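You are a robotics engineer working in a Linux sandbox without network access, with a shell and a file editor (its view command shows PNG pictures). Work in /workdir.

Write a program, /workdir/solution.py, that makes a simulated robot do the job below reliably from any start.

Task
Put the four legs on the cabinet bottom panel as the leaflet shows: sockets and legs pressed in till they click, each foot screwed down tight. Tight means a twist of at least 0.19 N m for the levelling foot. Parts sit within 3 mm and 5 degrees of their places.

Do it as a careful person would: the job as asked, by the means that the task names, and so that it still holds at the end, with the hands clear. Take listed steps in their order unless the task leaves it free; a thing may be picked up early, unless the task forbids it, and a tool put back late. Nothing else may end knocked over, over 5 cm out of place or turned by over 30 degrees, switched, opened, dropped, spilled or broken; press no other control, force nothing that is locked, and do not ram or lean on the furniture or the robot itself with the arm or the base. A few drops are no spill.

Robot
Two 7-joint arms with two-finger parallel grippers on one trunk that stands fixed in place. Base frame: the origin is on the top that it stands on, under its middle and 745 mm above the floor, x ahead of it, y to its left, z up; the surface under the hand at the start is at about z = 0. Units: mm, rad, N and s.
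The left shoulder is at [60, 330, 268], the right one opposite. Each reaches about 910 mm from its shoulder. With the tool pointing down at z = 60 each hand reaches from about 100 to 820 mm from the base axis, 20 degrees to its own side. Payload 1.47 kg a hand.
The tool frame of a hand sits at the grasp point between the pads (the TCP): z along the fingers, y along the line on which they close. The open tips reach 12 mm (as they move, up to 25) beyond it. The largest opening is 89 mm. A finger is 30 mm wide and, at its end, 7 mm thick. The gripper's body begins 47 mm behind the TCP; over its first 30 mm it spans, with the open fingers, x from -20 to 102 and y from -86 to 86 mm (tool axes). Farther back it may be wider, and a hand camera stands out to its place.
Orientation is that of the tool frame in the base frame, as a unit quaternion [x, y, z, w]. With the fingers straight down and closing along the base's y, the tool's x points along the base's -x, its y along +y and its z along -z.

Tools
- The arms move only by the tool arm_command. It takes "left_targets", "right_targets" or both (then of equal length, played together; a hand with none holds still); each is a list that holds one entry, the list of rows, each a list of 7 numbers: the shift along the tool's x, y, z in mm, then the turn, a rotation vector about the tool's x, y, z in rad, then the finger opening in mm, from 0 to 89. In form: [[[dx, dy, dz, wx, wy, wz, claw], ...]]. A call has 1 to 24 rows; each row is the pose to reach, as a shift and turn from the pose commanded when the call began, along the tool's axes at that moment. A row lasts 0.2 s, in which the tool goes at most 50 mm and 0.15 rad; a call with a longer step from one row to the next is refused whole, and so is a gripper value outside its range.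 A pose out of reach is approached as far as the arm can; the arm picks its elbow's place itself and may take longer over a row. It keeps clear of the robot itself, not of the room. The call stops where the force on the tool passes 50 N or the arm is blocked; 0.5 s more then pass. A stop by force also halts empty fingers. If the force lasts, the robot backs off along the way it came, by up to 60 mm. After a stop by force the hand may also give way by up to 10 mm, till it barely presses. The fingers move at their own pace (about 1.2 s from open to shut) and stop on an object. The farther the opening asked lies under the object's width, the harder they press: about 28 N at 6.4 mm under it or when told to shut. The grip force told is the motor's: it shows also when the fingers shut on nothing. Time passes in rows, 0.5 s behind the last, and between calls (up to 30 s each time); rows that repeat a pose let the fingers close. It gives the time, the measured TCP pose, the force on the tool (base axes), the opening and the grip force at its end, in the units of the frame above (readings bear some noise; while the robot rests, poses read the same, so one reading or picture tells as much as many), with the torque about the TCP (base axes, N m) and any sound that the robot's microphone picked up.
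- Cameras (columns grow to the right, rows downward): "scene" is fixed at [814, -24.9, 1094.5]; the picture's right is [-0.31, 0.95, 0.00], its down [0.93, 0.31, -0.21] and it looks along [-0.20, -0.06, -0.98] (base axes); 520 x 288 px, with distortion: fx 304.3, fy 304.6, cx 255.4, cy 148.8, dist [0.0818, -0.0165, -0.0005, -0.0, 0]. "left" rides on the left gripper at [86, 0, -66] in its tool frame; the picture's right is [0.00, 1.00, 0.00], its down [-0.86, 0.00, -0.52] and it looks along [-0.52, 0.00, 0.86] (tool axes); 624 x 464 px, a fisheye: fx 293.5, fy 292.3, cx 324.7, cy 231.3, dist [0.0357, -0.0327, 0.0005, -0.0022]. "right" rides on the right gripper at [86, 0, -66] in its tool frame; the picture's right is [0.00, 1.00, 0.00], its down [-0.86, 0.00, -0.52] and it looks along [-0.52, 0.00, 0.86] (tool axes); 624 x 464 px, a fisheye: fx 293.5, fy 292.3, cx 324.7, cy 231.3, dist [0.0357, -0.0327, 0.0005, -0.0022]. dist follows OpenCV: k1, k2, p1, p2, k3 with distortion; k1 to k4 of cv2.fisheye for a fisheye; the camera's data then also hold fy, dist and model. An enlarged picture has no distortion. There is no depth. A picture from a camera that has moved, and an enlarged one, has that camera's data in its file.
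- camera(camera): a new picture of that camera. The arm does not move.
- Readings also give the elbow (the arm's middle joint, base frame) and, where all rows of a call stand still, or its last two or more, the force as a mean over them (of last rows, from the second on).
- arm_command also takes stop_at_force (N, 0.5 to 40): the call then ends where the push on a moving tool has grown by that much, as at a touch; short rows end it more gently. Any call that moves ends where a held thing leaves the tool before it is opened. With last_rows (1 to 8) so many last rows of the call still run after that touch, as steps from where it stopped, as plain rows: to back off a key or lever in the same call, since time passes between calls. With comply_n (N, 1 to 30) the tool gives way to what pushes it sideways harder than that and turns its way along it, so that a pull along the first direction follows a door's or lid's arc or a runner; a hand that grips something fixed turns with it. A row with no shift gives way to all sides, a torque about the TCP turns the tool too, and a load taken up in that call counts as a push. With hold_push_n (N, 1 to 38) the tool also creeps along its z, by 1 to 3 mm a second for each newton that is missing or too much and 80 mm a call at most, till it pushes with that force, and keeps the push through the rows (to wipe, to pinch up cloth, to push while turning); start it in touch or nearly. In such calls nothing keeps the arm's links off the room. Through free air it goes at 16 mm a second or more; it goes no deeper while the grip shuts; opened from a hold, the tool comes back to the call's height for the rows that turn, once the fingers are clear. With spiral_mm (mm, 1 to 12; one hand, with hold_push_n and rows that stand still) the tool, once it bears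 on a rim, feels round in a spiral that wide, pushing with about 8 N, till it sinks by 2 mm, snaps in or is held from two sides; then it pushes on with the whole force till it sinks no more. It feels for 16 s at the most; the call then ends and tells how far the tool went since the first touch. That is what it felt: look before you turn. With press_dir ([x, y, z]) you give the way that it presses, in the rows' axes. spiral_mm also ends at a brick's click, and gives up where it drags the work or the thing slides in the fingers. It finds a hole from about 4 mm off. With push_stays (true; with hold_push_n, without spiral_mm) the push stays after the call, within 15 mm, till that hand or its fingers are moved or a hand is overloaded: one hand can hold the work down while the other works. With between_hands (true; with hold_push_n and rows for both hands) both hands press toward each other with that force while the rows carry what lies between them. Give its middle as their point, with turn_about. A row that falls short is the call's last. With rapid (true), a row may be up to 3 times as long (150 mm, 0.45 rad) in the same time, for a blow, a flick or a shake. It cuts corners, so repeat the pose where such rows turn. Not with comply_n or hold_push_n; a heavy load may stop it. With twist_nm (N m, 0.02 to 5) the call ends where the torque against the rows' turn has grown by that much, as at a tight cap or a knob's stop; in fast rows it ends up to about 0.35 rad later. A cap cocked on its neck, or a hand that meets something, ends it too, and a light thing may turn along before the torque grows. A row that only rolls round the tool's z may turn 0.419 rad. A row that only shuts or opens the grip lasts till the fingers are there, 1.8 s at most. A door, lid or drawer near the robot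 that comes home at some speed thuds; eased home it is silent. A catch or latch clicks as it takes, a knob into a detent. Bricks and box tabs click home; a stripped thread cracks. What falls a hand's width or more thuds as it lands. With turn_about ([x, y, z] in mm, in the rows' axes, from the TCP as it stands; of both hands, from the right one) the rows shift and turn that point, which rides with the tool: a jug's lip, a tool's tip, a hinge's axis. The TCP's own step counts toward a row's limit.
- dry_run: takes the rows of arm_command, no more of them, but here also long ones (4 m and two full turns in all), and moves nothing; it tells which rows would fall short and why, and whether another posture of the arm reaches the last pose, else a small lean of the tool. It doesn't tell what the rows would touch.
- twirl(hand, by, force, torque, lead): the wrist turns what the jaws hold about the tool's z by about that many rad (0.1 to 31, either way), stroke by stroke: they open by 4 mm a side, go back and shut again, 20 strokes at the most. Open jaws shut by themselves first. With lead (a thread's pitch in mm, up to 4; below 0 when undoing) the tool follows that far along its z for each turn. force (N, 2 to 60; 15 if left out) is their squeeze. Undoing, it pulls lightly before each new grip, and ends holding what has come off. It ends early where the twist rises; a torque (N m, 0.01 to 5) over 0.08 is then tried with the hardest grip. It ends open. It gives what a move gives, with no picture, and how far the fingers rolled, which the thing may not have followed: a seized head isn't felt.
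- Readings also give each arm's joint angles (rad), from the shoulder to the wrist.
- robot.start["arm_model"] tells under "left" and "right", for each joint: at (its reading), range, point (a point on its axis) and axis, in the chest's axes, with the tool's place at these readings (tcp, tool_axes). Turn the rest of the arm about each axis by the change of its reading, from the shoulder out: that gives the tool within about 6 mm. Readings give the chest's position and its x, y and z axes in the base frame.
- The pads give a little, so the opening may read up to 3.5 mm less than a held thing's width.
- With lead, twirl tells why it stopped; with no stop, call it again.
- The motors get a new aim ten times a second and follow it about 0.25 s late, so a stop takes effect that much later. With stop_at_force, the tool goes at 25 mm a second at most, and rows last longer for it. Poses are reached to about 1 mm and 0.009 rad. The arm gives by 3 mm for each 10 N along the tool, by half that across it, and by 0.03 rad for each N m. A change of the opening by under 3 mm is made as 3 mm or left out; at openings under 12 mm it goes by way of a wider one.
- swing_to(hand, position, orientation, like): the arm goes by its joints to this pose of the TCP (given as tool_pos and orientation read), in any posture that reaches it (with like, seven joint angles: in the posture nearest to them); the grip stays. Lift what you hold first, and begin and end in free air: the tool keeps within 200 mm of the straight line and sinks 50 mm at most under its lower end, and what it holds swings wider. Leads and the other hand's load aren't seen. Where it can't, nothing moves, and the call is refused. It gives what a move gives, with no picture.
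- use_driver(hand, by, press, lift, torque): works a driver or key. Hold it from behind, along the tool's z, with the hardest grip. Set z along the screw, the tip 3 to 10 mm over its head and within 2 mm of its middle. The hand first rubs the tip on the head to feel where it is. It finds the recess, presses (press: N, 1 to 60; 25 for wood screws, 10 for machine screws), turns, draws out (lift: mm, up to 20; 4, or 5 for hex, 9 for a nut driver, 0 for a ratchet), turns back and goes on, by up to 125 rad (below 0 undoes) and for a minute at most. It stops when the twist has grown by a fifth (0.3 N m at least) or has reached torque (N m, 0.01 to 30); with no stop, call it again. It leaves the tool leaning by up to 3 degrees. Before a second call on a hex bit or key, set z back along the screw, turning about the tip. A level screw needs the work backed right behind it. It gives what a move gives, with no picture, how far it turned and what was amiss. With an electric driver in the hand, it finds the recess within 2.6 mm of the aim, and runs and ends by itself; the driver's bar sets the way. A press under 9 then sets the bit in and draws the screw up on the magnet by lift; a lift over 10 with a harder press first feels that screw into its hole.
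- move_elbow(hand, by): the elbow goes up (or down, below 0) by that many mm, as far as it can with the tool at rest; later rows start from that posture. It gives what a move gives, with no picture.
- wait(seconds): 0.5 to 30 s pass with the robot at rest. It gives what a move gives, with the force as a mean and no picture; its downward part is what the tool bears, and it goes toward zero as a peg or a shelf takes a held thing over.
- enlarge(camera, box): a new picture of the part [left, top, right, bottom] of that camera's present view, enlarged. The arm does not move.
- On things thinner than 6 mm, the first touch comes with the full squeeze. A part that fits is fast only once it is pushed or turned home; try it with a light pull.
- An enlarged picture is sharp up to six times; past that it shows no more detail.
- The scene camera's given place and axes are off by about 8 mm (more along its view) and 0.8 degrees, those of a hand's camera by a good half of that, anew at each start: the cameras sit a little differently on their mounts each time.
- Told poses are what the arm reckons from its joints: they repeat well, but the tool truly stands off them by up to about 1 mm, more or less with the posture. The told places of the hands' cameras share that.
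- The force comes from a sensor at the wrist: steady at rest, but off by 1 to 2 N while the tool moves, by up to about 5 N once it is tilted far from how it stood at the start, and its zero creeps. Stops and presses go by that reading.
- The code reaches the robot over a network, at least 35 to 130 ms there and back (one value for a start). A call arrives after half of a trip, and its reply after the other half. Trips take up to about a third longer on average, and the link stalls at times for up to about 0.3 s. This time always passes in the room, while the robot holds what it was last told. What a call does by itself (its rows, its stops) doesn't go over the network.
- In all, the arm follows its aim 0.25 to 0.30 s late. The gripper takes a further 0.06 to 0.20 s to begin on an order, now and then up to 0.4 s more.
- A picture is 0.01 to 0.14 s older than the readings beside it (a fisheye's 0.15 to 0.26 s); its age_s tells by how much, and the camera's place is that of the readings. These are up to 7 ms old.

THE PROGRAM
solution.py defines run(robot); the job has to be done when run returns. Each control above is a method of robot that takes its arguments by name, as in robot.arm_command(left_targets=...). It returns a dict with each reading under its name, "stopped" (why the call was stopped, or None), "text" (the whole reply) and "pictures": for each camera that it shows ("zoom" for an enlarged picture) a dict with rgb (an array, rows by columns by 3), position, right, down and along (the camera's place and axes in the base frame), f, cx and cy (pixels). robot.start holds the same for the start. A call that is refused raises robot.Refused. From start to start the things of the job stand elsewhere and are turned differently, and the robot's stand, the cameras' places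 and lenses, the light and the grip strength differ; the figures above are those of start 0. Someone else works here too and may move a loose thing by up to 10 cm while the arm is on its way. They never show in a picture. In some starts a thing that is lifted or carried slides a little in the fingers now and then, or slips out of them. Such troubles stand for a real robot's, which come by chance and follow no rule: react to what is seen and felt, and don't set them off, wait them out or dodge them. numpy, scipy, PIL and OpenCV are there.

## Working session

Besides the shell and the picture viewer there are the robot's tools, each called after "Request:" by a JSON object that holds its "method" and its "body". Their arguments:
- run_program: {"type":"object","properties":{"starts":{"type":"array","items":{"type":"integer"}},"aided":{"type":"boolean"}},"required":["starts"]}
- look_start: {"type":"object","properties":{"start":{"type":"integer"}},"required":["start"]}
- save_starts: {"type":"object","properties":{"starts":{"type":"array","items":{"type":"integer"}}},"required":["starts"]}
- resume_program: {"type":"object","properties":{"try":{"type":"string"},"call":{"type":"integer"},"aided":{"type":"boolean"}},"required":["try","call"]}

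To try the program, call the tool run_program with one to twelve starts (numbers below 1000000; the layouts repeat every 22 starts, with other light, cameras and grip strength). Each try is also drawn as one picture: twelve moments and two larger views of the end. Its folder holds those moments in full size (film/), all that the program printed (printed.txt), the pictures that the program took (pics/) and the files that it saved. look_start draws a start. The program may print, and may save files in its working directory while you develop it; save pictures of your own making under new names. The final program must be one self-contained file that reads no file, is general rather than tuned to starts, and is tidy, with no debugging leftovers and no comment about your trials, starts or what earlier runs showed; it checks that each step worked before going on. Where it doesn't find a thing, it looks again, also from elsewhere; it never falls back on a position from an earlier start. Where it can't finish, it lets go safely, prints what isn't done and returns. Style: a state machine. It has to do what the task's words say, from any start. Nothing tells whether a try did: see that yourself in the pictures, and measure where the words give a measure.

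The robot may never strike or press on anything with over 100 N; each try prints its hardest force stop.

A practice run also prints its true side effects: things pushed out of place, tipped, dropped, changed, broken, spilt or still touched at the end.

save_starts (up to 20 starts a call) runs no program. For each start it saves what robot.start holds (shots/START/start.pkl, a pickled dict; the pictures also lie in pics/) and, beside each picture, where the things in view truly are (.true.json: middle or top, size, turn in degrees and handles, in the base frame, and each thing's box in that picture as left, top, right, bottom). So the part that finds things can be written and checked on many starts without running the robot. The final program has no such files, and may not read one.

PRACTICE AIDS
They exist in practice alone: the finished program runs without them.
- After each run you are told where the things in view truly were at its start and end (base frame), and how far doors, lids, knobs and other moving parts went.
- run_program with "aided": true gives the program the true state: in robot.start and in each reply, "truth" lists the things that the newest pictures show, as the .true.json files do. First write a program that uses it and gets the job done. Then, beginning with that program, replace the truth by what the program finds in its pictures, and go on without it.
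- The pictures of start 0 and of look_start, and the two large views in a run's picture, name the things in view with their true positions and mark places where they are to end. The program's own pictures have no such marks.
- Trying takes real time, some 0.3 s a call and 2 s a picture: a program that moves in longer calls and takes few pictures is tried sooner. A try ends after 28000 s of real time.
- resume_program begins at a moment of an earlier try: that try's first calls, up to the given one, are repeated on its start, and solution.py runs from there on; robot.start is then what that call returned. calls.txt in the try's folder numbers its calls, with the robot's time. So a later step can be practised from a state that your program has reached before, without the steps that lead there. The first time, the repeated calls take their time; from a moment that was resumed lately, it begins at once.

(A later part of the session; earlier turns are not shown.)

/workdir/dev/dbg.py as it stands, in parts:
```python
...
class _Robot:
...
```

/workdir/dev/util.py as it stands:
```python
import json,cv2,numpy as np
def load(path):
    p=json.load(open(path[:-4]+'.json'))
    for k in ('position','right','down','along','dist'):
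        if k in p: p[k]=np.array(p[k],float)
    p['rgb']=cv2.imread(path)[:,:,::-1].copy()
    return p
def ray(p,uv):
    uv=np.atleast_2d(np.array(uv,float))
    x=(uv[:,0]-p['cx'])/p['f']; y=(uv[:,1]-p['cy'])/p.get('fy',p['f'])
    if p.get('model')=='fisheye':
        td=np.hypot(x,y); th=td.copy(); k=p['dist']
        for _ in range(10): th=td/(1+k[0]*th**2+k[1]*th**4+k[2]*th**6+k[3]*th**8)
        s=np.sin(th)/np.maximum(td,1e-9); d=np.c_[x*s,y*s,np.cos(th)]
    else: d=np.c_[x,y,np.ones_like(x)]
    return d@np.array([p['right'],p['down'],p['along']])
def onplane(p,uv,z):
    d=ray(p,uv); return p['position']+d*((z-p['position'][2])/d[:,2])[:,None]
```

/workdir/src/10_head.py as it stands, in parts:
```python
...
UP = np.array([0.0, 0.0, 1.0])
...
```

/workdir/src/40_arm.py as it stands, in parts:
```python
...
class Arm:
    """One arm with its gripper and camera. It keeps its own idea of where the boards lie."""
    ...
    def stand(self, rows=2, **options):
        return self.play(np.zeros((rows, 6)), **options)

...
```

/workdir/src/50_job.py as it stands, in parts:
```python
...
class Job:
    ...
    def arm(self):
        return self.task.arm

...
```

```bash
cd /workdir && cat src/40_arm.py src/50_job.py
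```

```text
# ---------------------------------------------------------------- moving

MOST_ROWS = 22
FINGER_REACH = 24.0   # of half open fingers beyond the TCP


class Setback(Exception):
    """A move ended before it got there."""


def facing(yaw=0.0):
    """The tool's axes with the fingers down and the camera on the side away from the robot."""
    return turn(UP, np.pi + yaw) @ TOOL_DOWN


class Arm:
    """One arm with its gripper and camera. It keeps its own idea of where the boards lie."""

    def __init__(self, robot, name):
        self.robot, self.name = robot, name
        self.side = 1 if name == "left" else -1
        self.mount = np.zeros(6)
        self.panel = self.holder = None
        self.claw = 89.0
        self.sounds = []
        self.note(robot.start)

    def note(self, reply):
        self.position = np.array(reply[f"{self.name}_tool_pos"], float)
        self.axes = Rotation.from_quat(reply[f"{self.name}_orientation"]).as_matrix()
        self.force = np.array(reply[f"{self.name}_force"], float)
        self.twist = reply[f"{self.name}_wrist_torque"][Z]
        self.gap = reply[f"{self.name}_finger_gap"]
        self.wrist = -self.side * reply[f"{self.name}_joint angles"][6]
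        self.sounds += re.findall("snap|click|pop|thud|crack", str(reply.get("heard")))

    def look(self):
        return View(self.robot.camera(camera=self.name)["pictures"][self.name], self.mount, self.gap)

    def play(self, steps, **options):
        """Runs rows of shifts and turns, and tells why they ended early, if they did."""
        rows = [[*map(float, step), float(self.claw)] for step in steps]
        reply = self.robot.arm_command(**{f"{self.name}_targets": [rows]}, **options)
        self.note(reply)
        return reply["stopped"]

    def stand(self, rows=2, **options):
        return self.play(np.zeros((rows, 6)), **options)

    def set_claw(self, opening):
        self.claw = opening
        self.stand()

    def turn_to(self, axes):
        return Rotation.from_matrix(self.axes.T @ axes).as_rotvec()

    def move(self, position, axes=None, step=40.0, rest=1, **options):
        shift = self.axes.T @ (position - self.position)
        twist = np.zeros(3) if axes is None else self.turn_to(axes)
        twist[np.abs(twist) < 0.0055] = 0.0
        count = int(np.clip(np.ceil(max(np.linalg.norm(shift) / step, np.linalg.norm(twist) / 0.12)), 1, MOST_ROWS))
        shares = np.minimum(np.arange(1, count + rest + 1) / count, 1.0)
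        return self.play(np.outer(shares, np.r_[shift, twist]), **options)

    def go(self, position, axes=None, within=3.0, step=40.0):
        """Moves in a straight line and corrects till the tool is there."""
        position = np.array(position[:3], float)
        axes = self.axes if axes is None else axes
        for _ in range(5):
            miss = np.abs(position - self.position)
            if miss[:2].max() <= within and miss[Z] <= within + 0.5 \
                    and np.abs(self.turn_to(axes)).max() < 0.004 + 0.005 * within:
                return
            if stopped := self.move(position, axes, step):
                raise Setback(stopped)
        if np.linalg.norm(position - self.position) > within + 2:
            raise Setback(f"the {self.name} hand doesn't reach {position.round()}")

    def at_height(self, z):
        return np.array([self.position[X], self.position[Y], z])

    def rise(self, z, step=40.0):
        if self.position[Z] < z - 3 and (stopped := self.move(self.at_height(z), step=step, rest=0)):
            raise Setback(stopped)

    def travel(self, spot, z, axes, over):
        """Goes to height z above a spot, and crosses over at no less than the height over."""
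        if apart(self.position, spot) > 15:
            self.rise(over)
            self.go([spot[X], spot[Y], max(z, over)], axes, within=12.0)
        self.go([spot[X], spot[Y], z], axes)

    def lower(self, z, force, step=4.0):
        """Goes straight down to z, and tells whether it touched something on the way."""
        return bool(self.move(self.at_height(z), step=step, rest=0, stop_at_force=force))

    def roll(self, angle, step=0.4, **options):
        count = int(np.ceil(abs(angle) / step))
        return self.play(np.outer(np.arange(1, count + 1) / count, [0, 0, 0, 0, 0, angle]), **options)

    def wind(self, wrist):
        """Rolls the tool about its own axis till the wrist joint stands at this angle."""
        if abs(wrist - self.wrist) > 0.05 and (stopped := self.roll(wrist - self.wrist)):
            raise Setback(stopped)

    def face(self, yaw=0.0):
        """Rolls the tool to a yaw, the way round that keeps the wrist joint off its limits."""
        wanted = self.axes.T @ facing(yaw)[:, 0]
        self.wind(wrap(self.wrist + np.arctan2(wanted[Y], wanted[X])))


# ---------------------------------------------------------------- the job

@dataclass(frozen=True, eq=False)
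class Kind:
    name: str
    shape: Shape
    length: float
    width: float        # between the fingers
    slot_x: float       # where its two slots lie along a holder
    stored_top: float   # the height of its top in a holder
    fitted_top: float   # and on the panel
    grip_rise: float    # of the TCP over its top
    seat: Shape         # what takes it
    seat_top: float
    aim_z: float        # of the TCP, so that the camera sees the seat past it


SOCKETS = Kind("socket", SOCKET, 39.0, 42.8, 95.0, 50.0, 46.0, 3.0, HOLE_PAIR, PANEL_TOP, 130.0)
LEGS = Kind("leg", LEG, 105.0, 34.7, -95.0, 111.0, 131.0, -11.0, SOCKET, 46.0, 240.0)
FEET = Kind("foot", FOOT, 42.5, 55.3, 0.0, 48.5, 150.25, 0.5, LEG, 131.0, 215.0)

OPEN = 76.0
LOOKOUT_Z, CLEAR_Z = 300.0, 200.0
HOLDER_Y = 350.0                   # from the panel's middle
THREAD, THREAD_PITCH = 9.0, 3.0
TIGHT = 0.3                        # N m
SWEEP = 2.35                       # of the wrist joint either way


@dataclass
class Task:
    kind: Kind
    arm: Arm
    end: int   # of the panel: 1 is the far one, -1 the near one
    done: bool = False

    def __str__(self):
        return f"the {'far' if self.end > 0 else 'near'} {self.arm.name} {self.kind.name}"

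    def spot(self, z):
        return spot_on(self.arm.panel, self.end * CORNER_X, self.arm.side * CORNER_Y, z)


@dataclass
class Hold:
    """Where a part's top lies in the tool's frame, and its axes there."""
    offset: np.ndarray
    axes: np.ndarray

    @classmethod
    def of(cls, arm, pose):
        return cls(arm.axes.T @ (pose[:3] - arm.position), arm.axes.T @ axes_of(pose))

    def pose(self, arm):
        angles = Rotation.from_matrix(arm.axes @ self.axes).as_euler("ZYX")
        return np.r_[arm.position + arm.axes @ self.offset, angles]

    def tool_for(self, pose):
        axes = axes_of(pose) @ self.axes.T
        return pose[:3] - axes @ self.offset, axes


class State(Enum):
    CALIBRATE = auto()
    PLAN = auto()
    FIND = auto()
    GRIP = auto()
    AIM = auto()
    PRESS_SOCKET = auto()
    PRESS_LEG = auto()
    SET_FOOT = auto()
    SCREW = auto()
    TIGHTEN = auto()
    VERIFY = auto()
    RECOVER = auto()
    GIVE_UP = auto()
    PARK = auto()
    END = auto()


class Job:
    """The state machine. Each state is the method of that name, and returns the next state."""

    def __init__(self, robot):
        self.robot = robot
        self.arms = [Arm(robot, name) for name in ("left", "right")]
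        self.tasks = [Task(kind, arm, end) for kind in (SOCKETS, LEGS, FEET) for arm in self.arms for end in (1, -1)]
        self.task = self.tasks[0]
        self.part = self.seat = self.hold = None
        self.visits = Counter()

    @property
    def arm(self):
        return self.task.arm

    @property
    def kind(self):
        return self.task.kind

    def run(self):
        state = State.CALIBRATE
        while state is not State.END:
            self.visits[str(self.task), state] += 1
            if self.visits[str(self.task), state] > 4 and state is not State.PARK:
                state = State.GIVE_UP
            try:
                state = getattr(self, state.name.lower())()
            except Setback as setback:
                print(f"At {self.task}: {setback}")
                state = State.END if state in (State.PARK, State.GIVE_UP) else State.RECOVER

    # -------- finding the boards

    def seek(self, arm, shape, half, top, ys):
        for y in ys:
            arm.travel([485.0, y], LOOKOUT_Z, facing(), LOOKOUT_Z)
            for match in find_boards(arm.look(), shape, half, top):
                if match.share > 0.68 and abs(match.pose[Y] - y) < 200:
                    return match.pose
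        raise Setback("a board isn't to be seen")

    def seek_panel(self, arm):
        y = -75.0 if arm.panel is None else arm.panel[Y]
        arm.panel = self.seek(arm, PANEL, PANEL_HALF, PANEL_TOP, y + arm.side * np.array([60.0, 150.0, -40.0]))

    def seek_holder(self, arm):
        ys = arm.panel[Y] + arm.side * (HOLDER_Y + np.array([0.0, 90.0, -90.0]))
        arm.holder = self.seek(arm, HOLDER, HOLDER_HALF, HOLDER_TOP, ys)

    def stand_by(self, arm):
        y = -75.0 if arm.panel is None else arm.panel[Y]
        arm.travel([485.0, y + arm.side * HOLDER_Y], LOOKOUT_Z, facing(), LOOKOUT_Z)

    def calibrate(self):
        for arm in self.arms:
            arm.face()
            self.stand_by(arm)
        for arm in self.arms:
            if arm.mount.any():
                continue
            self.seek_panel(arm)
            views = []
            for z in (200.0, 130.0):
                arm.travel(spot_on(arm.panel, 0.0, arm.side * (300 - z), z), z, facing(), CLEAR_Z)
                views.append(arm.look())
            arm.travel(spot_on(arm.panel, 0.0, arm.side * CORNER_Y, 0.0), 260.0, facing(), 260.0)
            for wrist in SWEEP * np.array([-1, -1 / 3, 1 / 3, 1]):
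                arm.wind(wrist)
                arm.stand()
                views.append(arm.look())
            arm.face()
            result = calibrate(views, arm.panel)
            if result is None:
                return State.CALIBRATE
            arm.mount, arm.panel = result
            self.stand_by(arm)
        return State.PLAN

    def plan(self):
        waiting = [task for task in self.tasks if not task.done]
        if not waiting:
            return State.PARK
        if waiting[0].arm is not self.arm:
            self.stand_by(self.arm)
        self.task = waiting[0]
        return State.FIND

    # -------- fetching a part

    def find(self):
        arm, kind = self.arm, self.kind
        arm.claw = OPEN
        if arm.holder is None:
            self.seek_holder(arm)
        for slot_y in np.array([-1, 1]) * arm.side * self.task.end * SLOT_Y:
            guess = spot_on(arm.holder, kind.slot_x, slot_y, kind.stored_top)
            arm.travel(guess, kind.stored_top + 75, facing(guess[YAW]), CLEAR_Z)
            match = locate(arm.look(), kind.shape, guess, 7, (X, Y, YAW) if kind is SOCKETS else (X, Y))
            if match.share > 0.45:
                self.part = match.pose
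                return State.GRIP
        arm.holder = None
        return State.FIND

    def grip(self):
        arm, kind, part = self.arm, self.kind, self.part
        arm.go(part[:3] + (FINGER_REACH + 10) * UP, facing(part[YAW]), within=0.7)
        if arm.lower(part[Z] + kind.grip_rise, 6):
            raise Setback("the fingers met something")
        arm.go(part[:3] + kind.grip_rise * UP, within=0.7)
        match = locate(arm.look(), kind.shape, part, 5)
        if match.share < 0.35 or apart(match.pose, part) > 3:
            raise Setback("it has gone")
        arm.set_claw(0.0)
        if abs(arm.gap - kind.width) > 3:
            raise Setback("the grip failed")
        self.hold = Hold.of(arm, part)
        self.hold.offset[Y] = 0.0
        arm.look()
        arm.rise(arm.position[Z] + 30, step=10)
        return State.AIM

    def aim(self):
        arm, kind = self.arm, self.kind
        guess = self.task.spot(kind.seat_top)
        arm.travel(guess, kind.aim_z, facing(guess[YAW]), max(kind.aim_z, 170.0))
        view = arm.look()
        match = locate(view, kind.seat, guess, 7, (X, Y, YAW) if kind is SOCKETS else (X, Y))
        if match.share < 0.45:
            self.seek_panel(arm)
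            return State.AIM
        self.seat = match.pose
        arm.panel[:2] += (match.pose - guess)[:2]
        above = self.seat + np.r_[(kind.length + 7) * UP, 0, 0, 0]
        arm.go(*self.hold.tool_for(above), within=0.6)
        arm.look()
        arm.sounds.clear()
        return {SOCKETS: State.PRESS_SOCKET, LEGS: State.PRESS_LEG, FEET: State.SET_FOOT}[kind]

    # -------- fitting it

    def over_home(self):
        """How far the held part's top stands above where it is to end."""
        return self.hold.pose(self.arm)[Z] - self.kind.fitted_top

    def let_go(self):
        self.arm.set_claw(self.kind.width + 20)
        self.hold = None

    def press_socket(self):
        arm = self.arm
        if not arm.lower(arm.position[Z] - self.over_home() - 2, 4, step=2):
            raise Setback("nothing takes it")
        arm.stand(5, hold_push_n=10)
        if self.over_home() > 9.5:
            arm.stand(8, hold_push_n=28, spiral_mm=3)
        for push in (28, 37):
            if "snap" not in arm.sounds and self.over_home() < 9.5:
                arm.stand(7, hold_push_n=push)
        if "snap" not in arm.sounds:
            raise Setback("it didn't click")
        self.let_go()
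        return State.VERIFY

    def press_leg(self):
        arm = self.arm
        if not arm.lower(arm.position[Z] - self.over_home() - 2, 4, step=2):
            raise Setback("nothing takes it")
        if self.over_home() > 10:
            arm.stand(8, hold_push_n=22, spiral_mm=3)
        if "snap" not in arm.sounds:
            arm.stand(10, hold_push_n=23)
        if "snap" not in arm.sounds:
            raise Setback("it didn't click")
        self.let_go()
        return State.VERIFY

    def set_foot(self):
        arm = self.arm
        if arm.lower(arm.position[Z] - self.over_home() + THREAD + 3, 2.5, step=1.5):
            raise Setback("its stud doesn't go in")
        arm.look()
        self.let_go()
        arm.rise(self.kind.fitted_top + THREAD + FINGER_REACH + 8)
        return State.SCREW

    def touch_knob(self, height):
        """Sets the finger tips on the knob from above, and tells the TCP's height there."""
        arm = self.arm
        arm.go([*self.seat[:2], height + 4.5], within=0.8)
        if not arm.lower(height - 3, 2, step=1):
            raise Setback("the knob isn't there")
        return arm.position[Z]

    def screw(self):
        arm = self.arm
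        height = self.kind.fitted_top + THREAD + FINGER_REACH
        arm.claw = 38.0
        bottom = None
        for _ in range(12):
            arm.wind(-SWEEP)
            height = self.touch_knob(height)
            bottom = bottom or height - THREAD
            needed = (height - bottom) / THREAD_PITCH * 2 * np.pi / 0.85 + 0.3
            arm.roll(np.clip(needed, 0.8, 2 * SWEEP), hold_push_n=3.2)
            height = arm.position[Z]
            arm.rise(height + 7, step=4)
            if needed < 2 * SWEEP:
                return State.TIGHTEN
        raise Setback("it doesn't go down")

    def tighten(self):
        arm, top = self.arm, self.kind.fitted_top
        arm.claw = 68.0
        arm.face(self.seat[YAW])
        knob = pose_at(*self.seat[:2], top)
        arm.go(knob[:3] + (FINGER_REACH + 6) * UP, facing(self.seat[YAW]), within=1.0)
        if arm.lower(top - 1, 3):
            raise Setback("the fingers met something")
        for _ in range(6):
            match = locate(arm.look(), FOOT, knob, 3)
            miss = arm.axes.T @ (match.pose[:3] - arm.position)
            if abs(miss[Y]) < 0.3 and abs(miss[X]) < 1.0:
                break
            arm.move(np.r_[match.pose[:2], arm.position[Z]])
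        arm.set_claw(0.0)
        slack = arm.twist
        for _ in range(16):
            arm.roll(0.05)
            if arm.twist - slack > TIGHT:
                break
        else:
            raise Setback("it isn't tight")
        self.let_go()
        return State.VERIFY

    def verify(self):
        arm, kind = self.arm, self.kind
        arm.rise(kind.fitted_top + 60, step=25)
        arm.face(self.seat[YAW])
        arm.travel(self.seat, kind.fitted_top + 75, facing(self.seat[YAW]), 0.0)
        match = locate(arm.look(), kind.shape, pose_at(*self.seat[:2], kind.fitted_top, self.seat[YAW]), 4)
        self.task.done = True
        return State.PLAN

    # -------- when things go wrong, and the end

    def recover(self):
        arm = self.arm
        if self.hold is not None and abs(arm.gap - self.kind.width) < 4:
            arm.rise(self.kind.aim_z, step=20)
            return State.AIM
        return State.GIVE_UP

    def give_up(self):
        print("Not done:", ", ".join(str(task) for task in self.tasks if not task.done))
        self.arm.look()
        self.arm.set_claw(OPEN)
        self.arm.rise(LOOKOUT_Z)
        self.arm.face()
        self.arm.look()
        return State.PARK

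    def park(self):
        for arm in self.arms:
            self.stand_by(arm)
        return State.END


def run(robot):
    Job(robot).run()
```

```bash
cd /workdir && cat dev/build.sh dev/dbg.py dev/lg.sh dev/vt.py dev/tune.py; ls; ls runs | tail -30
```

```text
#!/bin/bash
cd /workdir
if [ "$1" = final ]; then cat src/*.py > solution.py; else cat src/*.py dev/dbg.py $1 > solution.py; fi
python3 -c "import ast;ast.parse(open('solution.py').read())" && python3 -m pyflakes solution.py 2>/dev/null | head


# ================= development logging (not part of the final program)
import pickle as _pickle
np.set_printoptions(precision=2, suppress=True, linewidth=250)
_D = dict(state='', task='', views=[], calls=0, truth={})
_LOG = open('log.txt', 'w')
def _log(*a):
    print(*a, file=_LOG, flush=True)
def _tell(truth):
    out = []
    for t in truth or []:
        if 'centre' in t: out.append((t['name'], t['centre'], t.get('yaw'), t.get('tilt')))
    return out
class _Robot:
    def __init__(s, r): s.r = r; s.start = r.start; s.Refused = r.Refused
    def __getattr__(s, n):
        f = getattr(s.r, n)
        def call(**k):
            r = f(**k); _D['calls'] += 1; _D['reply'] = r
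            if n == 'arm_command':
                h = 'left' if 'left_targets' in k else 'right'; rows = k[h + '_targets'][0]
                o = {a: b for a, b in k.items() if 'targets' not in a}
                R = Rotation.from_quat(r[h + '_orientation']).as_matrix()
                _log(f"  #{_D['calls']} {r['time_s']} {h[0]} n{len(rows)} {np.array(rows[-1])} {o or ''} -> {r[h+'_tool_pos']} tilt{np.round(R[:2,2]*1000).astype(int)} F{r[h+'_force']} T{r[h+'_wrist_torque']} g{r[h+'_finger_gap']} j7 {r[h+'_joint angles'][6]:.2f}",
                     (r['stopped'] or '')[:110], 'HEARD ' + str(r['heard']) if r.get('heard') else '')
            elif r.get('heard'): _log('  HEARD', n, r['heard'])
            if r.get('heard') and r['heard'] != 'snap': print('heard', r['heard'], _D['state'], _D['task'], '#', _D['calls'])
            return r
        return call
_look = Arm.look
def _lk(self):
    v = _look(self); r = _D['reply']; p = r['pictures'][self.name]
    import cv2 as _c
    n = len(_D['views'])
    job = _D['job']
    meta = dict(n=n, call=_D['calls'], state=_D['state'], task=_D['task'], arm=self.name, mount=self.mount.copy(), gap=self.gap, position=self.position, axes=self.axes,
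                pic={k: p[k] for k in p if k != 'rgb'}, truth=_tell(r.get('truth')), hold=None if job.hold is None else (job.hold.offset.copy(), job.hold.axes.copy()),
                part=job.part, seat=job.seat, panel=None if self.panel is None else self.panel.copy(), holder=self.holder)
    _D['views'].append(meta)
    _pickle.dump(_D['views'], open('views.pkl', 'wb'))
    near = [t for t in meta['truth'] if np.hypot(t[1][0] - self.position[0], t[1][1] - self.position[1]) < 45]
    _log(f"  #{_D['calls']} look {n} {self.name}", near or '')
    return v
Arm.look = _lk
_locate = locate
def locate(view, shape, pose, span, free=(X, Y)):
    m = _locate(view, shape, pose, span, free)
    name = [k for k, v in globals().items() if v is shape]
    _log('     locate', name[:1], m.pose[:3], np.degrees(m.pose[3:]), 'moved', (m.pose - pose)[:3], 'share %.2f' % m.share)
    return m
_fb = find_boards
def find_boards(*a):
    ms = _fb(*a); _log('     boards', [(m.pose[:4], round(m.share, 2)) for m in ms]); return ms
_cal = calibrate
def calibrate(*a):
    r = _cal(*a); _log('     calibrate', r and (r[0][:3], r[0][3:] * 1000, r[1])); return r
def _wrap_state(name):
    f = getattr(Job, name)
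    def g(self):
        _D.update(state=name, task=str(self.task), job=self); _log(name.upper(), self.task)
        try: return f(self)
        except Setback as e:
            _log('SETBACK', e); print('  in', name, '#', _D['calls']); raise
    setattr(Job, name, g)
for _s in State:
    if _s is not State.END: _wrap_state(_s.name.lower())
_run = run
def run(robot):
    _run(_Robot(robot)); print('calls', _D['calls'], 'looks', len(_D['views']))
#!/bin/bash
# lg.sh run from to
sed -n "/#$2 /,/#$3 /p" /workdir/runs/$1/log.txt | sed -E "s/stopped in row/STOP/; s/ \((left|right) hand\): the force on the tool changed.*//; s/ +/ /g; s/0\. /0 /g; s/'stop_at_force'/saf/; s/'hold_push_n'/push/" | cut -c1-${4:-230}
import sys,glob,json,pickle,time; sys.path.insert(0,'/workdir/dev')
from util import load
exec(''.join(open(f).read() for f in sorted(glob.glob('/workdir/src/[123]*.py'))))
np.set_printoptions(precision=2,suppress=True,linewidth=200)
def truth(f):
    t=json.load(open(f[:-4]+'.true.json'))
    return t if isinstance(t,list) else t.get('things',t)
def draw(view,items,box=None,k=1):
    im=view.rgb.astype(np.uint8)[:,:,::-1].copy()
    im=cv2.resize(im,None,fx=k,fy=k,interpolation=cv2.INTER_CUBIC)
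    for shape,pose in items:
        rows,pts,nr,_=view.outline(shape,pose)
        for u in view.project(pts): cv2.circle(im,tuple(np.round(((u+.5)*k-.5)*16).astype(int)),12,(0,0,255),-1,cv2.LINE_AA,4)
    return im
def crop(view,shape,pose,size=360,gam=.7):
    rows,pts,nr,_=view.outline(shape,pose)
    if len(pts)==0: return np.zeros((size,size,3),np.uint8)
    u=view.project(pts); c=(u.min(0)+u.max(0))/2; w=np.ptp(u,axis=0).max()*.5+10; k=size/2/w
    M=np.array([[k,0,size/2-k*c[0]],[0,k,size/2-k*c[1]]])
    im=cv2.warpAffine((255*(view.rgb/255)**gam).astype(np.uint8)[:,:,::-1],M,(size,size),flags=cv2.INTER_CUBIC)
    for p in u: cv2.circle(im,tuple(np.round((M@[*p,1])*16).astype(int)),14,(0,0,255),-1,cv2.LINE_AA,4)
    return im
def sheet(ims,cols,out='/tmp/m.png'):
    while len(ims)%cols: ims.append(np.zeros_like(ims[0]))
    cv2.imwrite(out,np.vstack([np.hstack(ims[i:i+cols]) for i in range(0,len(ims),cols)]))
import os
def views(run):
    M=pickle.load(open(f'/workdir/runs/{run}/views.pkl','rb'))
    fs=sorted([f for f in glob.glob(f'/workdir/runs/{run}/pics/*.png') if not os.path.basename(f).startswith('000') and 'scene' not in f and 'zoom' not in f],key=lambda f:int(os.path.basename(f).split('_')[0]))
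    fs=fs[len(fs)-len(M):] if len(fs)>len(M)+1 else fs
    for m,f in zip(M,fs): m['file']=f; m['run']=run
    return M
def view_of(m):
    p=dict(m['pic']); p['rgb']=cv2.imread(m['file'])[:,:,::-1]
    return View(p,m['mount'],m['gap'])
exec(open('/workdir/dev/vt.py').read())
def tune(make,p0,groups,yaw=False,iters=(3,2,1.5,1.5)):
    """groups: list of (pose,[views]); make(p)->Shape"""
    p=np.array(p0,float); poses=[g[0].copy() for g in groups]
    for reach in iters:
        obs=[]
        for gi,(_,vs) in enumerate(groups):
            sh=make(p); allrows=np.vstack(sh.parts); idx=allrows.copy(); idx[:,11]=np.arange(len(idx))+10
            s2=Shape([idx],bodies=sh.bodies,flank=sh.flank)
            for v in vs:
                rows,pts,nr,_=v.outline(s2,poses[gi]); px=v.project(pts)
                off,st=nearest_edges(v,'light',px,nr,rows[:,9],reach)
                obs.append((gi,v,rows,nr,px+nr*off[:,None],np.clip(st/(3*FAINT_EDGE)-.2,0,1)))
        n=len(p)
        def res(x):
            allrows=np.vstack(make(x[:n]).parts); out=[(x[:n]-p0)*.3]
            for gi,v,rows,nr,found,w in obs:
                pose=poses[gi].copy(); pose[:2]=x[n+3*gi:n+3*gi+2]
                if yaw: pose[YAW]=x[n+3*gi+2]/50
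                P=rows[:,:3].copy(); k=rows[:,11]>=10; P[k]=allrows[(rows[k,11]-10).astype(int),:3]
                out.append(np.sum((v.project(pose[:3]+P@axes_of(pose).T)-found)*nr,1)*np.sqrt(w))
            return np.concatenate(out)
        x=least_squares(res,np.r_[p,np.concatenate([[q[0],q[1],q[YAW]*50] for q in poses])],loss='cauchy',f_scale=.25*reach,max_nfev=12).x
        p=x[:n]
        for gi,q in enumerate(poses):
            q[:2]=x[n+3*gi:n+3*gi+2]
            if yaw: q[YAW]=x[n+3*gi+2]/50
        print(reach,p,np.median(np.abs(res(x))))
    return p,poses
def groups_of(M,kind):
    G=[]
    for i,m in enumerate(M):
        if kind in m['task'] and m['state']=='grip' and m['gap']>70 and M[i-1]['state']=='find': G.append((m['part'].copy(),[view_of(M[i-1]),view_of(m)]))
    return G
dev
pics
runs
shots
solution.py
src
start0
012_start2
013_start2
014_start2
015_start2
016_start2
017_start2
018_start2
019_start2
020_start2
021_start2
022_start2
023_start2
024_start2
025_start2
026_start2
027_start2
028_start2
029_start2
030_start2
031_start2
032_start22
032_start23
032_start24
032_start25
033_start26
033_start27
033_start28
033_start29
033_start30
033_start31
```

```bash
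cd /workdir && dev/lg.sh 033_start29 55 85 260; echo; dev/lg.sh 033_start26 60 80 260
```

```text
 #55 look 15 left [('leg socket', [569.0, 237.0, 31.0], 89.0, 0)]
 locate ['SOCKET'] [569.15 236.29 50 ] [-1.56 0 0 ] moved [-0.37 -1.82 0 ] share 0.75
GRIP the far left socket
 #56 67.6 l n3 [-0.23 1.84 41. 0 0 0 76. ] -> [569.8, 236.4, 84.0] tilt[-2 -2] F[-0.2, 0.0, 0.5] T[-0.01, -0.05, 0.0] g75.9 j7 0.13 
 #57 69.8 l n8 [ 0.06 -0.06 31. 0 0 0 76. ] {saf: 6} -> [570.5, 236.1, 53.3] tilt[-2 -4] F[0.2, 0.5, 0.2] T[-0.08, 0.02, 0.0] g75.9 j7 0.13 
 #58 70.8 l n2 [-1.35 -0.16 0.3 0 0 0 76. ] -> [569.0, 236.6, 53.3] tilt[ 0 -4] F[-0.3, 0.4, 0.0] T[-0.07, -0.06, 0.0] g75.9 j7 0.13 
 #59 look 16 left [('leg socket', [569.0, 237.0, 31.0], 89.0, 0)]
 locate ['SOCKET'] [569.33 236.05 50 ] [-1.56 0 0 ] moved [ 0.18 -0.23 0 ] share 0.92
 #60 73.3 l n2 [0 0 0 0 0 0 0.] -> [569.1, 236.7, 53.3] tilt[ 0 -2] F[-0.4, 0.7, 0.1] T[-0.1, -0.07, -0.01] g42.9 j7 0.13 
 #61 look 17 left [('leg socket', [569.0, 238.0, 31.0], 89.0, 0)]
 #62 74.7 l n3 [ 0 0.06 -30 0 0 0 0 ] -> [568.2, 237.0, 83.4] tilt[ 0 -2] F[0.1, 0.2, -0.9] T[-0.03, 0.0, -0.01] g42.9 j7 0.13 
AIM the far left socket
 #63 75.9 l n3 [ 0 0.17 -86.6 0 0 0 0 ] -> [568.1, 236.6, 170.0] tilt[-2 0] F[-0.2, 0.2, -0.7] T[-0.03, -0.05, -0.01] g42.9 j7 0.15 
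 #64 77.6 l n5 [ 0.41 142.09 0 0 0 -0.02 0 ] -> [565.6, 94.9, 170.5] tilt[ 6 -4] F[-0.5, 0.4, -0.3] T[-0.06, -0.09, -0.01] g42.9 j7 0.44 
 #65 78.8 l n3 [-0.17 0.21 40.5 0 -0.01 0 0 ] -> [565.8, 94.6, 129.0] tilt[-6 -2] F[0.1, 0.3, -0.2] T[-0.05, 0.0, -0.01] g42.9 j7 0.44 
 #66 look 18 left [('leg socket', [565.0, 95.0, 106.0], 90.0, 0)]
 locate ['HOLE_PAIR'] [565.32 94.14 18. ] [0.29 0 0 ] moved [-0.35 -0.39 0 ] share 1.00
 #67 80.2 l n3 [-0.17 0.33 61.7 0 0.01 -0.01 0 ] -> [564.6, 94.0, 67.4] tilt[ 2 -4] F[-0.3, 0.3, -0.6] T[-0.03, -0.05, -0.01] g42.9 j7 0.45 
 #68 81.2 l n2 [ 0.66 -0.14 0.1 0 0 0 0 ] -> [565.9, 94.2, 67.6] tilt[ 0 -4] F[0.0, 0.2, -0.7] T[-0.02, -0.02, -0.01] g42.9 j7 0.45 
 #69 82.2 l n2 [-0.64 0.05 0.3 0 0 0 0 ] -> [565.9, 94.2, 67.6] tilt[ 0 -4] F[0.0, 0.1, -0.4] T[-0.02, -0.02, -0.01] g42.9 j7 0.45 
 #70 83.3 l n2 [-0.64 0.05 0.3 0 0 0 0 ] -> [564.8, 94.1, 67.2] tilt[ 0 -4] F[-0.1, 0.4, -0.5] T[-0.05, -0.04, 0.0] g42.9 j7 0.45 
 #71 look 19 left [('leg socket', [565.0, 95.0, 44.0], 90.0, 0)]
PRESS_SOCKET the far left socket
 #72 85.4 l n10 [ 0 -0.08 19.9 0 0 0 0 ] {saf: 4} -> [564.9, 93.9, 57.8] tilt[ 2 -4] F[0.4, 0.3, -1.1] T[-0.08, -0.08, -0.1] g42.9 j7 0.45 STOP 7
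 #73 87.0 l n5 [0 0 0 0 0 0 0.] {push: 10} -> [565.2, 93.6, 55.3] tilt[-2 -2] F[-5.3, 3.2, 10.2] T[0.05, 0.25, -0.16] g42.9 j7 0.45 
 #74 89.1 l n7 [0 0 0 0 0 0 0.] {push: 28} -> [567.2, 93.7, 53.5] tilt[ 4 -2] F[-11.9, 6.7, 27.1] T[0.23, 0.31, 0.02] g42.9 j7 0.46 
 #75 91.1 l n7 [0 0 0 0 0 0 0.] {push: 37} -> [567.2, 93.4, 52.9] tilt[ 4 -2] F[-16.7, 8.8, 35.8] T[0.3, 0.43, 0.01] g42.9 j7 0.46 
SETBACK it didn't click
RECOVER the far left socket
 #76 92.5 l n4 [ 0.31 0.16 -77.1 0 0 0 0 ] -> [564.5, 93.8, 108.6] tilt[ 2 -4] F[0.0, 0.4, -0.3] T[-0.06, -0.02, -0.01] g42.9 j7 0.45 
AIM the far left socket
 #77 93.6 l n2 [ 0.86 -0.24 -21.4 0 0 0.01 0 ] -> [565.7, 93.9, 129.5] tilt[ 2 -4] F[-0.3, 0.5, -0.8] T[-0.06, -0.05, -0.01] g42.9 j7 0.45 
 #78 look 20 left [('leg socket', [565.0, 95.0, 108.0], 90.0, 3)]
 locate ['HOLE_PAIR'] [563.09 95.03 18. ] [0.28 0 0 ] moved [-2.23 0.89 0 ] share 1.00
 #79 94.9 l n3 [-2.79 -1.39 62.19 0 0 -0.01 0 ] -> [562.4, 95.2, 66.8] tilt[ 6 -6] F[-0.2, 0.6, -0.4] T[-0.09, -0.05, -0.01] g42.9 j7 0.46 
 #80 96.0 l n2 [ 0.63 0.18 -0.5 0 -0.01 0 0 ] -> [563.6, 95.7, 67.9] tilt[-6 0] F[-0.4, 0.6, -0.5] T[-0.09, -0.07, 0.0] g42.9 j7 0.45 
 #81 97.0 l n2 [-0.57 0.66 0.6 0 0.01 0 0 ] -> [562.9, 94.4, 67.8] tilt[ 6 -6] F[-0.3, 0.3, -0.4] T[-0.04, -0.06, 0.0] g42.9 j7 0.46 
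 #82 98.0 l n2 [ 0.14 -0.64 0.5 0 -0.01 0 0 ] -> [563.2, 94.2, 67.0] tilt[-8 -2] F[-0.1, 0.4, -0.3] T[-0.07, -0.03, 0.0] g42.9 j7 0.46 
 #83 99.1 l n2 [-0.16 -0.84 -0.3 0 0.01 0 0 ] -> [563.1, 96.0, 67.5] tilt[ 6 -4] F[0.1, 0.1, -0.5] T[-0.02, 0.0, -0.01] g42.9 j7 0.45 
 #84 look 21 left [('leg socket', [562.0, 97.0, 45.0], 90.0, 3)]
PRESS_SOCKET the far left socket
 #85 101.5 l n11 [-0.12 -0.08 20.2 0 0 0 0 ] {saf: 4} -> [563.6, 95.3, 56.7] tilt[ 8 -6] F[0.6, 0.0, -0.3] T[-0.09, -0.12, 0.04] g42.9 j7 0.46 STOP 9

 #60 look 17 left [('leg socket', [573.0, 242.0, 31.0], 91.0, 0)]
 #61 74.0 l n4 [ 0.06 0 -30 0 0 0 0 ] -> [573.3, 242.1, 82.8] tilt[2 0] F[0.2, 0.2, 0.0] T[-0.03, 0.04, 0.0] g42.9 j7 0.15 
AIM the far left socket
 #62 75.2 l n3 [ 0.17 0 -87.2 0 0 0 0 ] -> [572.9, 242.0, 169.8] tilt[0 0] F[0.2, 0.0, -0.1] T[0.0, 0.04, 0.0] g42.9 j7 0.16 
 #63 77.0 l n5 [ -9.3 147.81 -0.2 0 0 0.01 0 ] -> [565.1, 93.6, 170.8] tilt[2 0] F[0.3, 0.3, 0.2] T[-0.05, 0.05, 0.0] g42.9 j7 0.44 
 #64 78.3 l n3 [-0.11 -0.5 40.8 0 0 0 0 ] -> [565.3, 94.7, 129.9] tilt[2 0] F[-0.1, 0.1, 0.3] T[-0.02, -0.01, 0.0] g42.9 j7 0.44 
 #65 look 18 left [('leg socket', [565.0, 95.0, 107.0], 90.0, 0)]
 locate ['HOLE_PAIR'] [564.97 94.31 18. ] [-0.15 0 0 ] moved [-0.1 0.2 0 ] share 1.00
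 #66 79.6 l n3 [-0.32 0.39 62.6 0 0 0 0 ] -> [565.0, 94.3, 66.5] tilt[2 0] F[0.1, 0.1, -0.1] T[-0.01, 0.03, -0.01] g42.9 j7 0.45 
 #67 look 19 left [('leg socket', [565.0, 95.0, 44.0], 90.0, 0)]
PRESS_SOCKET the far left socket
 #68 81.8 l n10 [-0.04 0 19.2 0 0 0 0 ] {saf: 4} -> [565.0, 94.2, 57.5] tilt[2 0] F[0.2, 0.1, 0.3] T[-0.04, -0.01, -0.02] g42.9 j7 0.45 STOP 7
 #69 83.5 l n5 [0 0 0 0 0 0 0.] {push: 10} -> [565.0, 94.1, 55.0] tilt[-2 2] F[-4.9, 2.2, 9.3] T[0.1, 0.19, -0.03] g42.9 j7 0.45 
 #70 85.5 l n7 [0 0 0 0 0 0 0.] {push: 28} -> [567.0, 94.0, 52.7] tilt[4 2] F[-12.3, 6.7, 28.0] T[0.16, 0.37, 0.01] g42.9 j7 0.45 
 #71 87.6 l n7 [0 0 0 0 0 0 0.] {push: 37} -> [567.0, 93.9, 51.5] tilt[4 2] F[-16.2, 8.3, 34.8] T[0.28, 0.46, -0.01] g42.9 j7 0.45 
SETBACK it didn't click
RECOVER the far left socket
 #72 88.3 l n4 [ 0.31 -0.16 -78.5 0 0 0 0 ] -> [566.6, 94.0, 46.9] tilt[2 0] F[-0.3, 0.2, 0.9] T[0.08, 0.02, 0.02] g42.9 j7 0.45 STOP 1 (left hand): the force on the tool passed its limit at 50 N (the readings are from after the HEARD snap
SETBACK STOP 1 (left hand): the force on the tool passed its limit at 50 N (the readings are from after the stop); the commanded pose is now the measured one
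RECOVER the far left socket
 #73 89.9 l n5 [ 0.17 -0 -83.1 0 0 0 0 ] -> [565.2, 92.5, 130.0] tilt[-2 -6] F[-0.9, -2.8, -9.1] T[-0.15, 0.02, 0.15] g42.9 j7 0.44 
AIM the far left socket
 #74 look 20 left [('leg socket', [564.0, 93.0, 109.0], 90.0, 0)]
 locate ['HOLE_PAIR'] [572.32 94.44 18. ] [-0.21 0 0 ] moved [7.35 0.13 0 ] share 0.02
 #75 91.9 l n5 [ -0.34 1.02 -170 0 0 0 0 ] -> [565.7, 92.3, 299.9] tilt[2 0] F[0.3, 0.3, 0.5] T[-0.05, 0.04, -0.01] g42.9 j7 0.44 HEARD pop
 #76 93.5 l n5 [-80.27 108.2 -0.26 0 0 0 0 ] -> [485.0, -15.7, 299.2] tilt[2 0] F[0.0, 0.4, 0.1] T[-0.06, 0.01, 0.0] g42.9 j7 0.70 
 #77 look 21 left [('leg socket', [484.0, -15.0, 279.0], 90.0, 0), ('cabinet bottom panel', [488.0, -60.0, 9.0], 90.0, 0)]
 boards [(array([488.15, -60.99, 18.78, 0.01]), 1.0), (array([ 489.09, -222.06, 18.78, 0.01]), 0.47), (array([487.06, 78.83, 18.66, 0.01]), 0.43)]
AIM the far left socket
 #78 96.6 l n6 [ 81.31 -125.54 129.36 0 0 -0.01 0 ] -> [567.5, 109.9, 171.0] tilt[-2 2] F[0.1, 0.0, -0.2] T[-0.01, 0.02, -0.01] g42.9 j7 0.42 
 #79 97.9 l n3 [-0.35 0.46 41. 0 0 0 0 ] -> [566.7, 109.8, 129.2] tilt[-2 2] F[0.3, 0.3, 0.0] T[-0.04, 0.05, 0.0] g42.9 j7 0.43 
 #80 look 22 left [('leg socket', [565.0, 110.0, 109.0], 90.0, 0)]
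```

```bash
cd /workdir && cat dev/t_head.py | head -80; ls dev; cat dev/base.py | head -80
```

```text
def run(robot):
    b=Bot(robot); h='left'; b.claw[h]=0
    T=(565.7,94.3)
    def tr():
        r=robot.camera(camera='right')
        print('   TRUE',[(t['name'][-4:],t['centre'],t['yaw'],t['tilt']) for t in r['truth'] if np.hypot(t['centre'][0]-T[0],t['centre'][1]-T[1])<40], r.get('heard'))
    def rows(l,tag,d=(0,0,0),**kw):
        r=b.upd(robot.arm_command(left_targets=[[[*map(float,np.round(d,1)),0,0,float(a),float(c)] for a,c in l]],**kw))
        print(tag,r['time_s'],r[h+'_tool_pos'],'F',r[h+'_force'],'T',r[h+'_wrist_torque'],r[h+'_finger_gap'],'j7',r['left_joint angles'][6],(r['stopped'] or '')[:50],r.get('heard'))
        return r
    def raw(l,tag,**kw):
        r=b.upd(robot.arm_command(left_targets=[[[*map(float,x)] for x in l]],**kw))
        print(tag,r['time_s'],r[h+'_tool_pos'],'F',r[h+'_force'],'T',r[h+'_wrist_torque'],r[h+'_finger_gap'],'j7',r['left_joint angles'][6],(r['stopped'] or '')[:50],r.get('heard'))
        return r
ba0.py
base.py
build.sh
cal.pkl
dbg.py
geo.py
kin.py
lg.sh
mont.py
t_head.py
tune.py
util.py
vt.py
import numpy as np, cv2, time
from scipy.spatial.transform import Rotation as Rot

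DOWN = np.array([[-1.,0,0],[0,1,0],[0,0,-1]])
def Rz(a): return Rot.from_rotvec([0,0,a]).as_matrix()
def Ry(a): return Rot.from_rotvec([0,a,0]).as_matrix()
def Rx(a): return Rot.from_rotvec([a,0,0]).as_matrix()

class Bot:
    def __init__(s, robot):
        s.r = robot; s.last = robot.start
        s.claw = {'left':89.,'right':89.}
        s.cmd={h:s.meas(h) for h in s.claw}
    def sync(s,h): s.cmd[h]=s.meas(h)
    def pose(s,h): return s.cmd[h]
    def upd(s, r):
        if 'left_tool_pos' in r: s.last = r
        return r
    def meas(s,h):
        return np.array(s.last[h+'_tool_pos'],float), Rot.from_quat(s.last[h+'_orientation']).as_matrix()
    def go(s,h,p,R=None,claw=None,step=40.,astep=0.12,hold=0,**kw):
        p0,R0 = s.pose(h)
        if R is None: R=R0
        if claw is not None: s.claw[h]=claw
        d = R0.T@(np.array(p,float)-p0); w = Rot.from_matrix(R0.T@R).as_rotvec()
        n = max(1,int(np.ceil(max(np.linalg.norm(d)/step,np.linalg.norm(w)/astep))))
        if n+hold>24:
            f=20/n
            r=s.go(h,p0+(np.array(p)-p0)*f,R0@Rot.from_rotvec(w*f).as_matrix(),None,step,astep,0,**kw)
            if r['stopped']: return r
            return s.go(h,p,R,None,step,astep,hold,**kw)
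        rows=[[*map(float,d*min(i,n)/n),*map(float,w*min(i,n)/n),float(s.claw[h])] for i in range(1,n+1+hold)]
        r=s.upd(s.r.arm_command(**{h+'_targets':[rows]},**kw))
        s.cmd[h]=(np.array(p,float),R)
        if r['stopped'] or 'hold_push_n' in kw: s.cmd[h]=(s.meas(h)[0],R)
        return r
def show(r,tag=''):
    print('---',tag); print(r['text'])
def proj(p,P):
    d=np.array(P,float)-p['position']; x,y,z=d@p['right'],d@p['down'],d@p['along']
    if p.get('model')=='fisheye':
        r=np.hypot(x,y); th=np.arctan2(r,z); k=p['dist']; td=th*(1+k[0]*th**2+k[1]*th**4+k[2]*th**6+k[3]*th**8)
        return np.array([p['cx']+p['f']*td*x/r,p['cy']+p['fy']*td*y/r])
    return np.array([p['cx']+p['f']*x/z,p['cy']+p['f']*y/z])
KNOWN=('time_s','left_','right_','chest')
def brief(r,h,tag):
    extra=[l for l in r['text'].split('\n') if not l.startswith(KNOWN) and 'joints allow' not in l]
    print(tag,r['time_s'],r[h+'_tool_pos'],'F',r[h+'_force'],'T',r[h+'_wrist_torque'],'gap',r[h+'_finger_gap'],r[h+'_gripper_force'],r['stopped'],extra)
def zoom(robot,cam,p,P,w):
    u=proj(p,P)
    return robot.enlarge(camera=cam,box=[int(max(0,u[0]-w)),int(max(0,u[1]-w)),int(min(623,u[0]+w)),int(min(463,u[1]+w))])
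def mv(b,h,p,R=None,**kw):
    for i in range(3):
        r=b.go(h,p,R,**kw)
        m,Rm=b.meas(h)
        if r['stopped'] or (np.linalg.norm(m-p)<1.6 and np.linalg.norm(Rot.from_matrix(Rm@b.pose(h)[1].T).as_rotvec())<0.012): return r
        print('   resync',m-p)
        R=b.pose(h)[1]; b.sync(h)
    return r
```

```bash
cd /workdir && cat > /tmp/x.py <<'EOF'
def run(robot):
    robot=_Robot(robot); arm=Arm(robot,'left'); arm.claw=0
    for o in (dict(hold_push_n=10,comply_n=1.5),dict(hold_push_n=20,comply_n=1.5),dict(hold_push_n=28,comply_n=1.5)):
        try: arm.stand(6,**o)
        except robot.Refused as e: print('refused',e); break
        if 'snap' in arm.sounds: break
    else:
        return
    if 'snap' in arm.sounds: return
    sh=np.array([60,330,0])-arm.position; sh[2]=0; sh/=np.linalg.norm(sh)
    d=arm.axes.T@(0.3*sh-UP)
    for f in (10,20,28):
        try: arm.stand(6,hold_push_n=f,press_dir=[float(v) for v in d/np.linalg.norm(d)])
        except robot.Refused as e: print('refused',e); break
        if 'snap' in arm.sounds: break
EOF
dev/build.sh /tmp/x.py
```

```text
(no output)
```

Request:
{"method": "resume_program", "body": {"try": "033_start29", "call": 72, "aided": true}}

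```text
start 29: the program ran to its end; ended at 91 s after 3 calls; force stops 0; side effects: lg socket is still touched; picture: runs/034_start29/film.png
truly, at the start (base frame, mm): leg socket middle [587.0, -473.0, 31.0], turned 91.0 degrees; cabinet leg middle [397.0, -476.0, 59.0], turned 91.0 degrees; levelling foot middle [492.0, -475.0, 27.0], turned 91.0 degrees; leg socket middle [585.0, -381.0, 31.0], turned 91.0 degrees; cabinet leg middle [395.0, -384.0, 59.0], turned 91.0 degrees; levelling foot middle [490.0, -383.0, 27.0], turned 91.0 degrees; leg socket middle [569.0, 237.0, 31.0], turned 89.0 degrees; cabinet leg middle [379.0, 242.0, 59.0], turned 89.0 degrees; levelling foot middle [474.0, 240.0, 27.0], turned 89.0 degrees; leg socket middle [571.0, 329.0, 31.0], turned 89.0 degrees; cabinet leg middle [381.0, 334.0, 59.0], turned 89.0 degrees; levelling foot middle [476.0, 331.0, 27.0], turned 89.0 degrees; leg holder middle [475.0, 286.0, 11.0], turned 89.0 degrees; cabinet bottom panel middle [485.0, -75.0, 9.0], turned 90.0 degrees; cabinet base leaflet middle [182.0, -46.0, 133.0], turned 92.0 degrees; leg holder middle [491.0, -429.0, 11.0], turned 91.0 degrees
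truly, at the end (base frame, mm): leg socket middle [587.0, -473.0, 31.0], turned 91.0 degrees; cabinet leg middle [397.0, -476.0, 59.0], turned 91.0 degrees; levelling foot middle [492.0, -475.0, 27.0], turned 91.0 degrees; leg socket middle [585.0, -381.0, 31.0], turned 91.0 degrees; cabinet leg middle [395.0, -384.0, 59.0], turned 91.0 degrees; levelling foot middle [490.0, -383.0, 27.0], turned 91.0 degrees; leg socket middle [565.0, 94.0, 26.0], turned 90.0 degrees; cabinet leg middle [379.0, 242.0, 59.0], turned 89.0 degrees; levelling foot middle [474.0, 240.0, 27.0], turned 89.0 degrees; leg socket middle [571.0, 329.0, 31.0], turned 89.0 degrees; cabinet leg middle [381.0, 334.0, 59.0], turned 89.0 degrees; levelling foot middle [476.0, 331.0, 27.0], turned 89.0 degrees; cabinet bottom panel middle [485.0, -75.0, 9.0], turned 90.0 degrees; leg holder middle [475.0, 286.0, 11.0], turned 89.0 degrees; leg holder middle [491.0, -429.0, 11.0], turned 91.0 degrees; cabinet base leaflet middle [182.0, -46.0, 133.0], turned 92.0 degrees
```

```bash
cd /workdir && cat runs/034_start29/log.txt runs/034_start29/printed.txt | cut -c1-250
```

```text
  #1 87.2 l n6 [0. 0. 0. 0. 0. 0. 0.] {'hold_push_n': 10, 'comply_n': 1.5} -> [565.1, 93.9, 55.5] tilt[-2 -4] F[-1.1, 0.8, 7.9] T[-0.04, 0.04, -0.22] g42.9 j7 0.45  
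  #2 89.1 l n6 [0. 0. 0. 0. 0. 0. 0.] {'hold_push_n': 20, 'comply_n': 1.5} -> [565.6, 93.7, 53.5] tilt[ 8 -6] F[-1.2, 1.0, 18.8] T[0.01, -0.06, -0.1] g42.9 j7 0.45  
  #3 90.9 l n6 [0. 0. 0. 0. 0. 0. 0.] {'hold_push_n': 28, 'comply_n': 1.5} -> [565.4, 93.6, 47.4] tilt[ 6 -2] F[-1.9, 0.7, 25.6] T[0.05, 0.03, 0.02] g42.9 j7 0.46  HEARD snap
```

```bash
cd /workdir && grep -n "" runs/033_start27/log.txt | sed -n '/PRESS_SOCKET the near left/,/FIND the far right/p' | cut -d: -f2- | sed -E "s/ +/ /g; s/0\. /0 /g" | cut -c1-220; echo; sed -n '/PRESS_LEG the far left/,/GRIP the near left/p' runs/033_start27/log.txt | sed -E "s/ +/ /g; s/0\. /0 /g" | cut -c1-220
```

```text
PRESS_SOCKET the near left socket
 #96 109.9 l n10 [-0.04 -0.04 19.8 0 0 0 0 ] {'stop_at_force': 4} -> [403.4, 94.9, 56.9] tilt[ 2 -2] F[0.6, -0.3, -1.2] T[0.04, -0.01, -0.1] g42.8 j7 0.62 stopped in row 7 (left hand): the force on the tool changed by as
 #97 111.5 l n5 [0 0 0 0 0 0 0.] {'hold_push_n': 10} -> [403.7, 94.8, 54.2] tilt[0 0] F[-3.4, 2.6, 9.2] T[0.12, 0.14, -0.23] g42.8 j7 0.62 
 #98 113.4 l n7 [0 0 0 0 0 0 0.] {'hold_push_n': 28} -> [404.5, 94.8, 46.9] tilt[2 0] F[-10.0, 5.9, 27.3] T[0.27, 0.27, 0.07] g42.8 j7 0.63 HEARD snap
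 #99 115.2 l n2 [ 0 0 0 0 0 0 62.8] -> [404.2, 95.0, 46.9] tilt[0 0] F[0.0, -0.1, -0.1] T[0.01, -0.01, 0.02] g62.6 j7 0.63 
VERIFY the near left socket
 #100 116.4 l n3 [ 0 0 -59.1 0 0 0 62.8] -> [403.4, 95.1, 94.1] tilt[ 2 -2] F[0.0, -0.2, -0.1] T[0.03, 0.0, 0.0] g62.6 j7 0.62 
 #101 117.3 l n2 [ 0.22 -0.02 -26.9 0 0 0.01 62.8 ] -> [403.2, 95.0, 120.8] tilt[ 2 -2] F[0.1, -0.1, -0.1] T[0.02, 0.01, 0.0] g62.6 j7 0.61 
 #102 look 26 left [('leg socket', [404.0, 95.0, 27.0], 90.0, 0)]
 locate ['SOCKET'] [403. 94.61 46. ] [0.39 0 0 ] moved [-0.57 -0.57 0 ] share 0.93
PLAN the near left socket
 #103 119.1 l n5 [ 0.36 0.36 -179.2 0 0 0 62.8 ] -> [403.6, 94.6, 299.9] tilt[ 2 -2] F[-0.1, -0.2, -0.3] T[0.03, -0.01, 0.0] g62.6 j7 0.59 
 #104 121.3 l n6 [ 82.48 -180.1 -0.3 0 0 0.01 62.8 ] -> [485.7, 275.2, 300.3] tilt[2 0] F[0.1, -0.3, -0.2] T[0.05, 0.01, 0.01] g62.6 j7 0.15 
FIND the far right socket

PRESS_LEG the far left leg
 #167 195.9 l n15 [-0.06 0 29.4 0 0 0 0 ] {'stop_at_force': 4} -> [563.7, 94.9, 121.8] tilt[2 0] F[-0.3, -0.1, 0.5] T[0.01, 0.03, 0.0] g34.9 j7 0.46 stopped in row 15 (left hand): the force on the tool changed by as much
 #168 198.5 l n10 [0 0 0 0 0 0 0.] {'hold_push_n': 23} -> [564.7, 94.7, 120.5] tilt[6 2] F[-10.3, 3.8, 21.6] T[0.29, 0.22, 0.02] g34.9 j7 0.46 HEARD snap
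 #169 200.7 l n2 [ 0 0 0 0 0 0 54.7] -> [563.6, 95.2, 120.4] tilt[10 0] F[-0.1, -0.4, 0.0] T[0.07, -0.01, 0.01] g54.7 j7 0.46 
VERIFY the far left leg
 #170 201.9 l n3 [ 0.71 0 -70.6 0 0 0 54.7 ] -> [563.7, 95.1, 177.0] tilt[-2 -2] F[0.1, -0.2, -0.2] T[0.04, 0.02, 0.0] g54.7 j7 0.45 
 #171 202.9 l n2 [ -0.4 -0.14 -29. 0 0 0 54.7 ] -> [564.2, 95.0, 206.5] tilt[-2 -2] F[0.0, -0.3, -0.1] T[0.06, -0.01, 0.01] g54.7 j7 0.45 
 #172 look 45 left [('leg socket', [564.0, 95.0, 27.0], 90.0, 0), ('cabinet leg', [564.0, 95.0, 79.0], 90.0, 0)]
 locate ['LEG'] [563.37 94.91 131. ] [0.01 0 0 ] moved [ 0.01 -0.39 0 ] share 0.77
PLAN the far left leg
FIND the near left leg
 #173 205.3 l n9 [-193.96 -245.06 6.4 0 0 0.05 76. ] -> [370.2, 340.3, 199.0] tilt[4 2] F[0.1, -0.2, -0.1] T[0.04, 0.0, 0.0] g76.0 j7 0.00 
 #174 206.3 l n2 [-0.01 0.28 13. 0 0 0 76. ] -> [370.5, 340.4, 186.7] tilt[4 4] F[0.0, -0.4, 0.0] T[0.06, -0.01, 0.0] g76.0 j7 0.00 
 #175 look 46 left [('cabinet leg', [371.0, 340.0, 59.0], 87.0, 0)]
 locate ['LEG'] [369.68 339.63 111. ] [-2.93 0 0 ] moved [-0.54 -0.41 0 ] share 0.87
GRIP the near left leg
```

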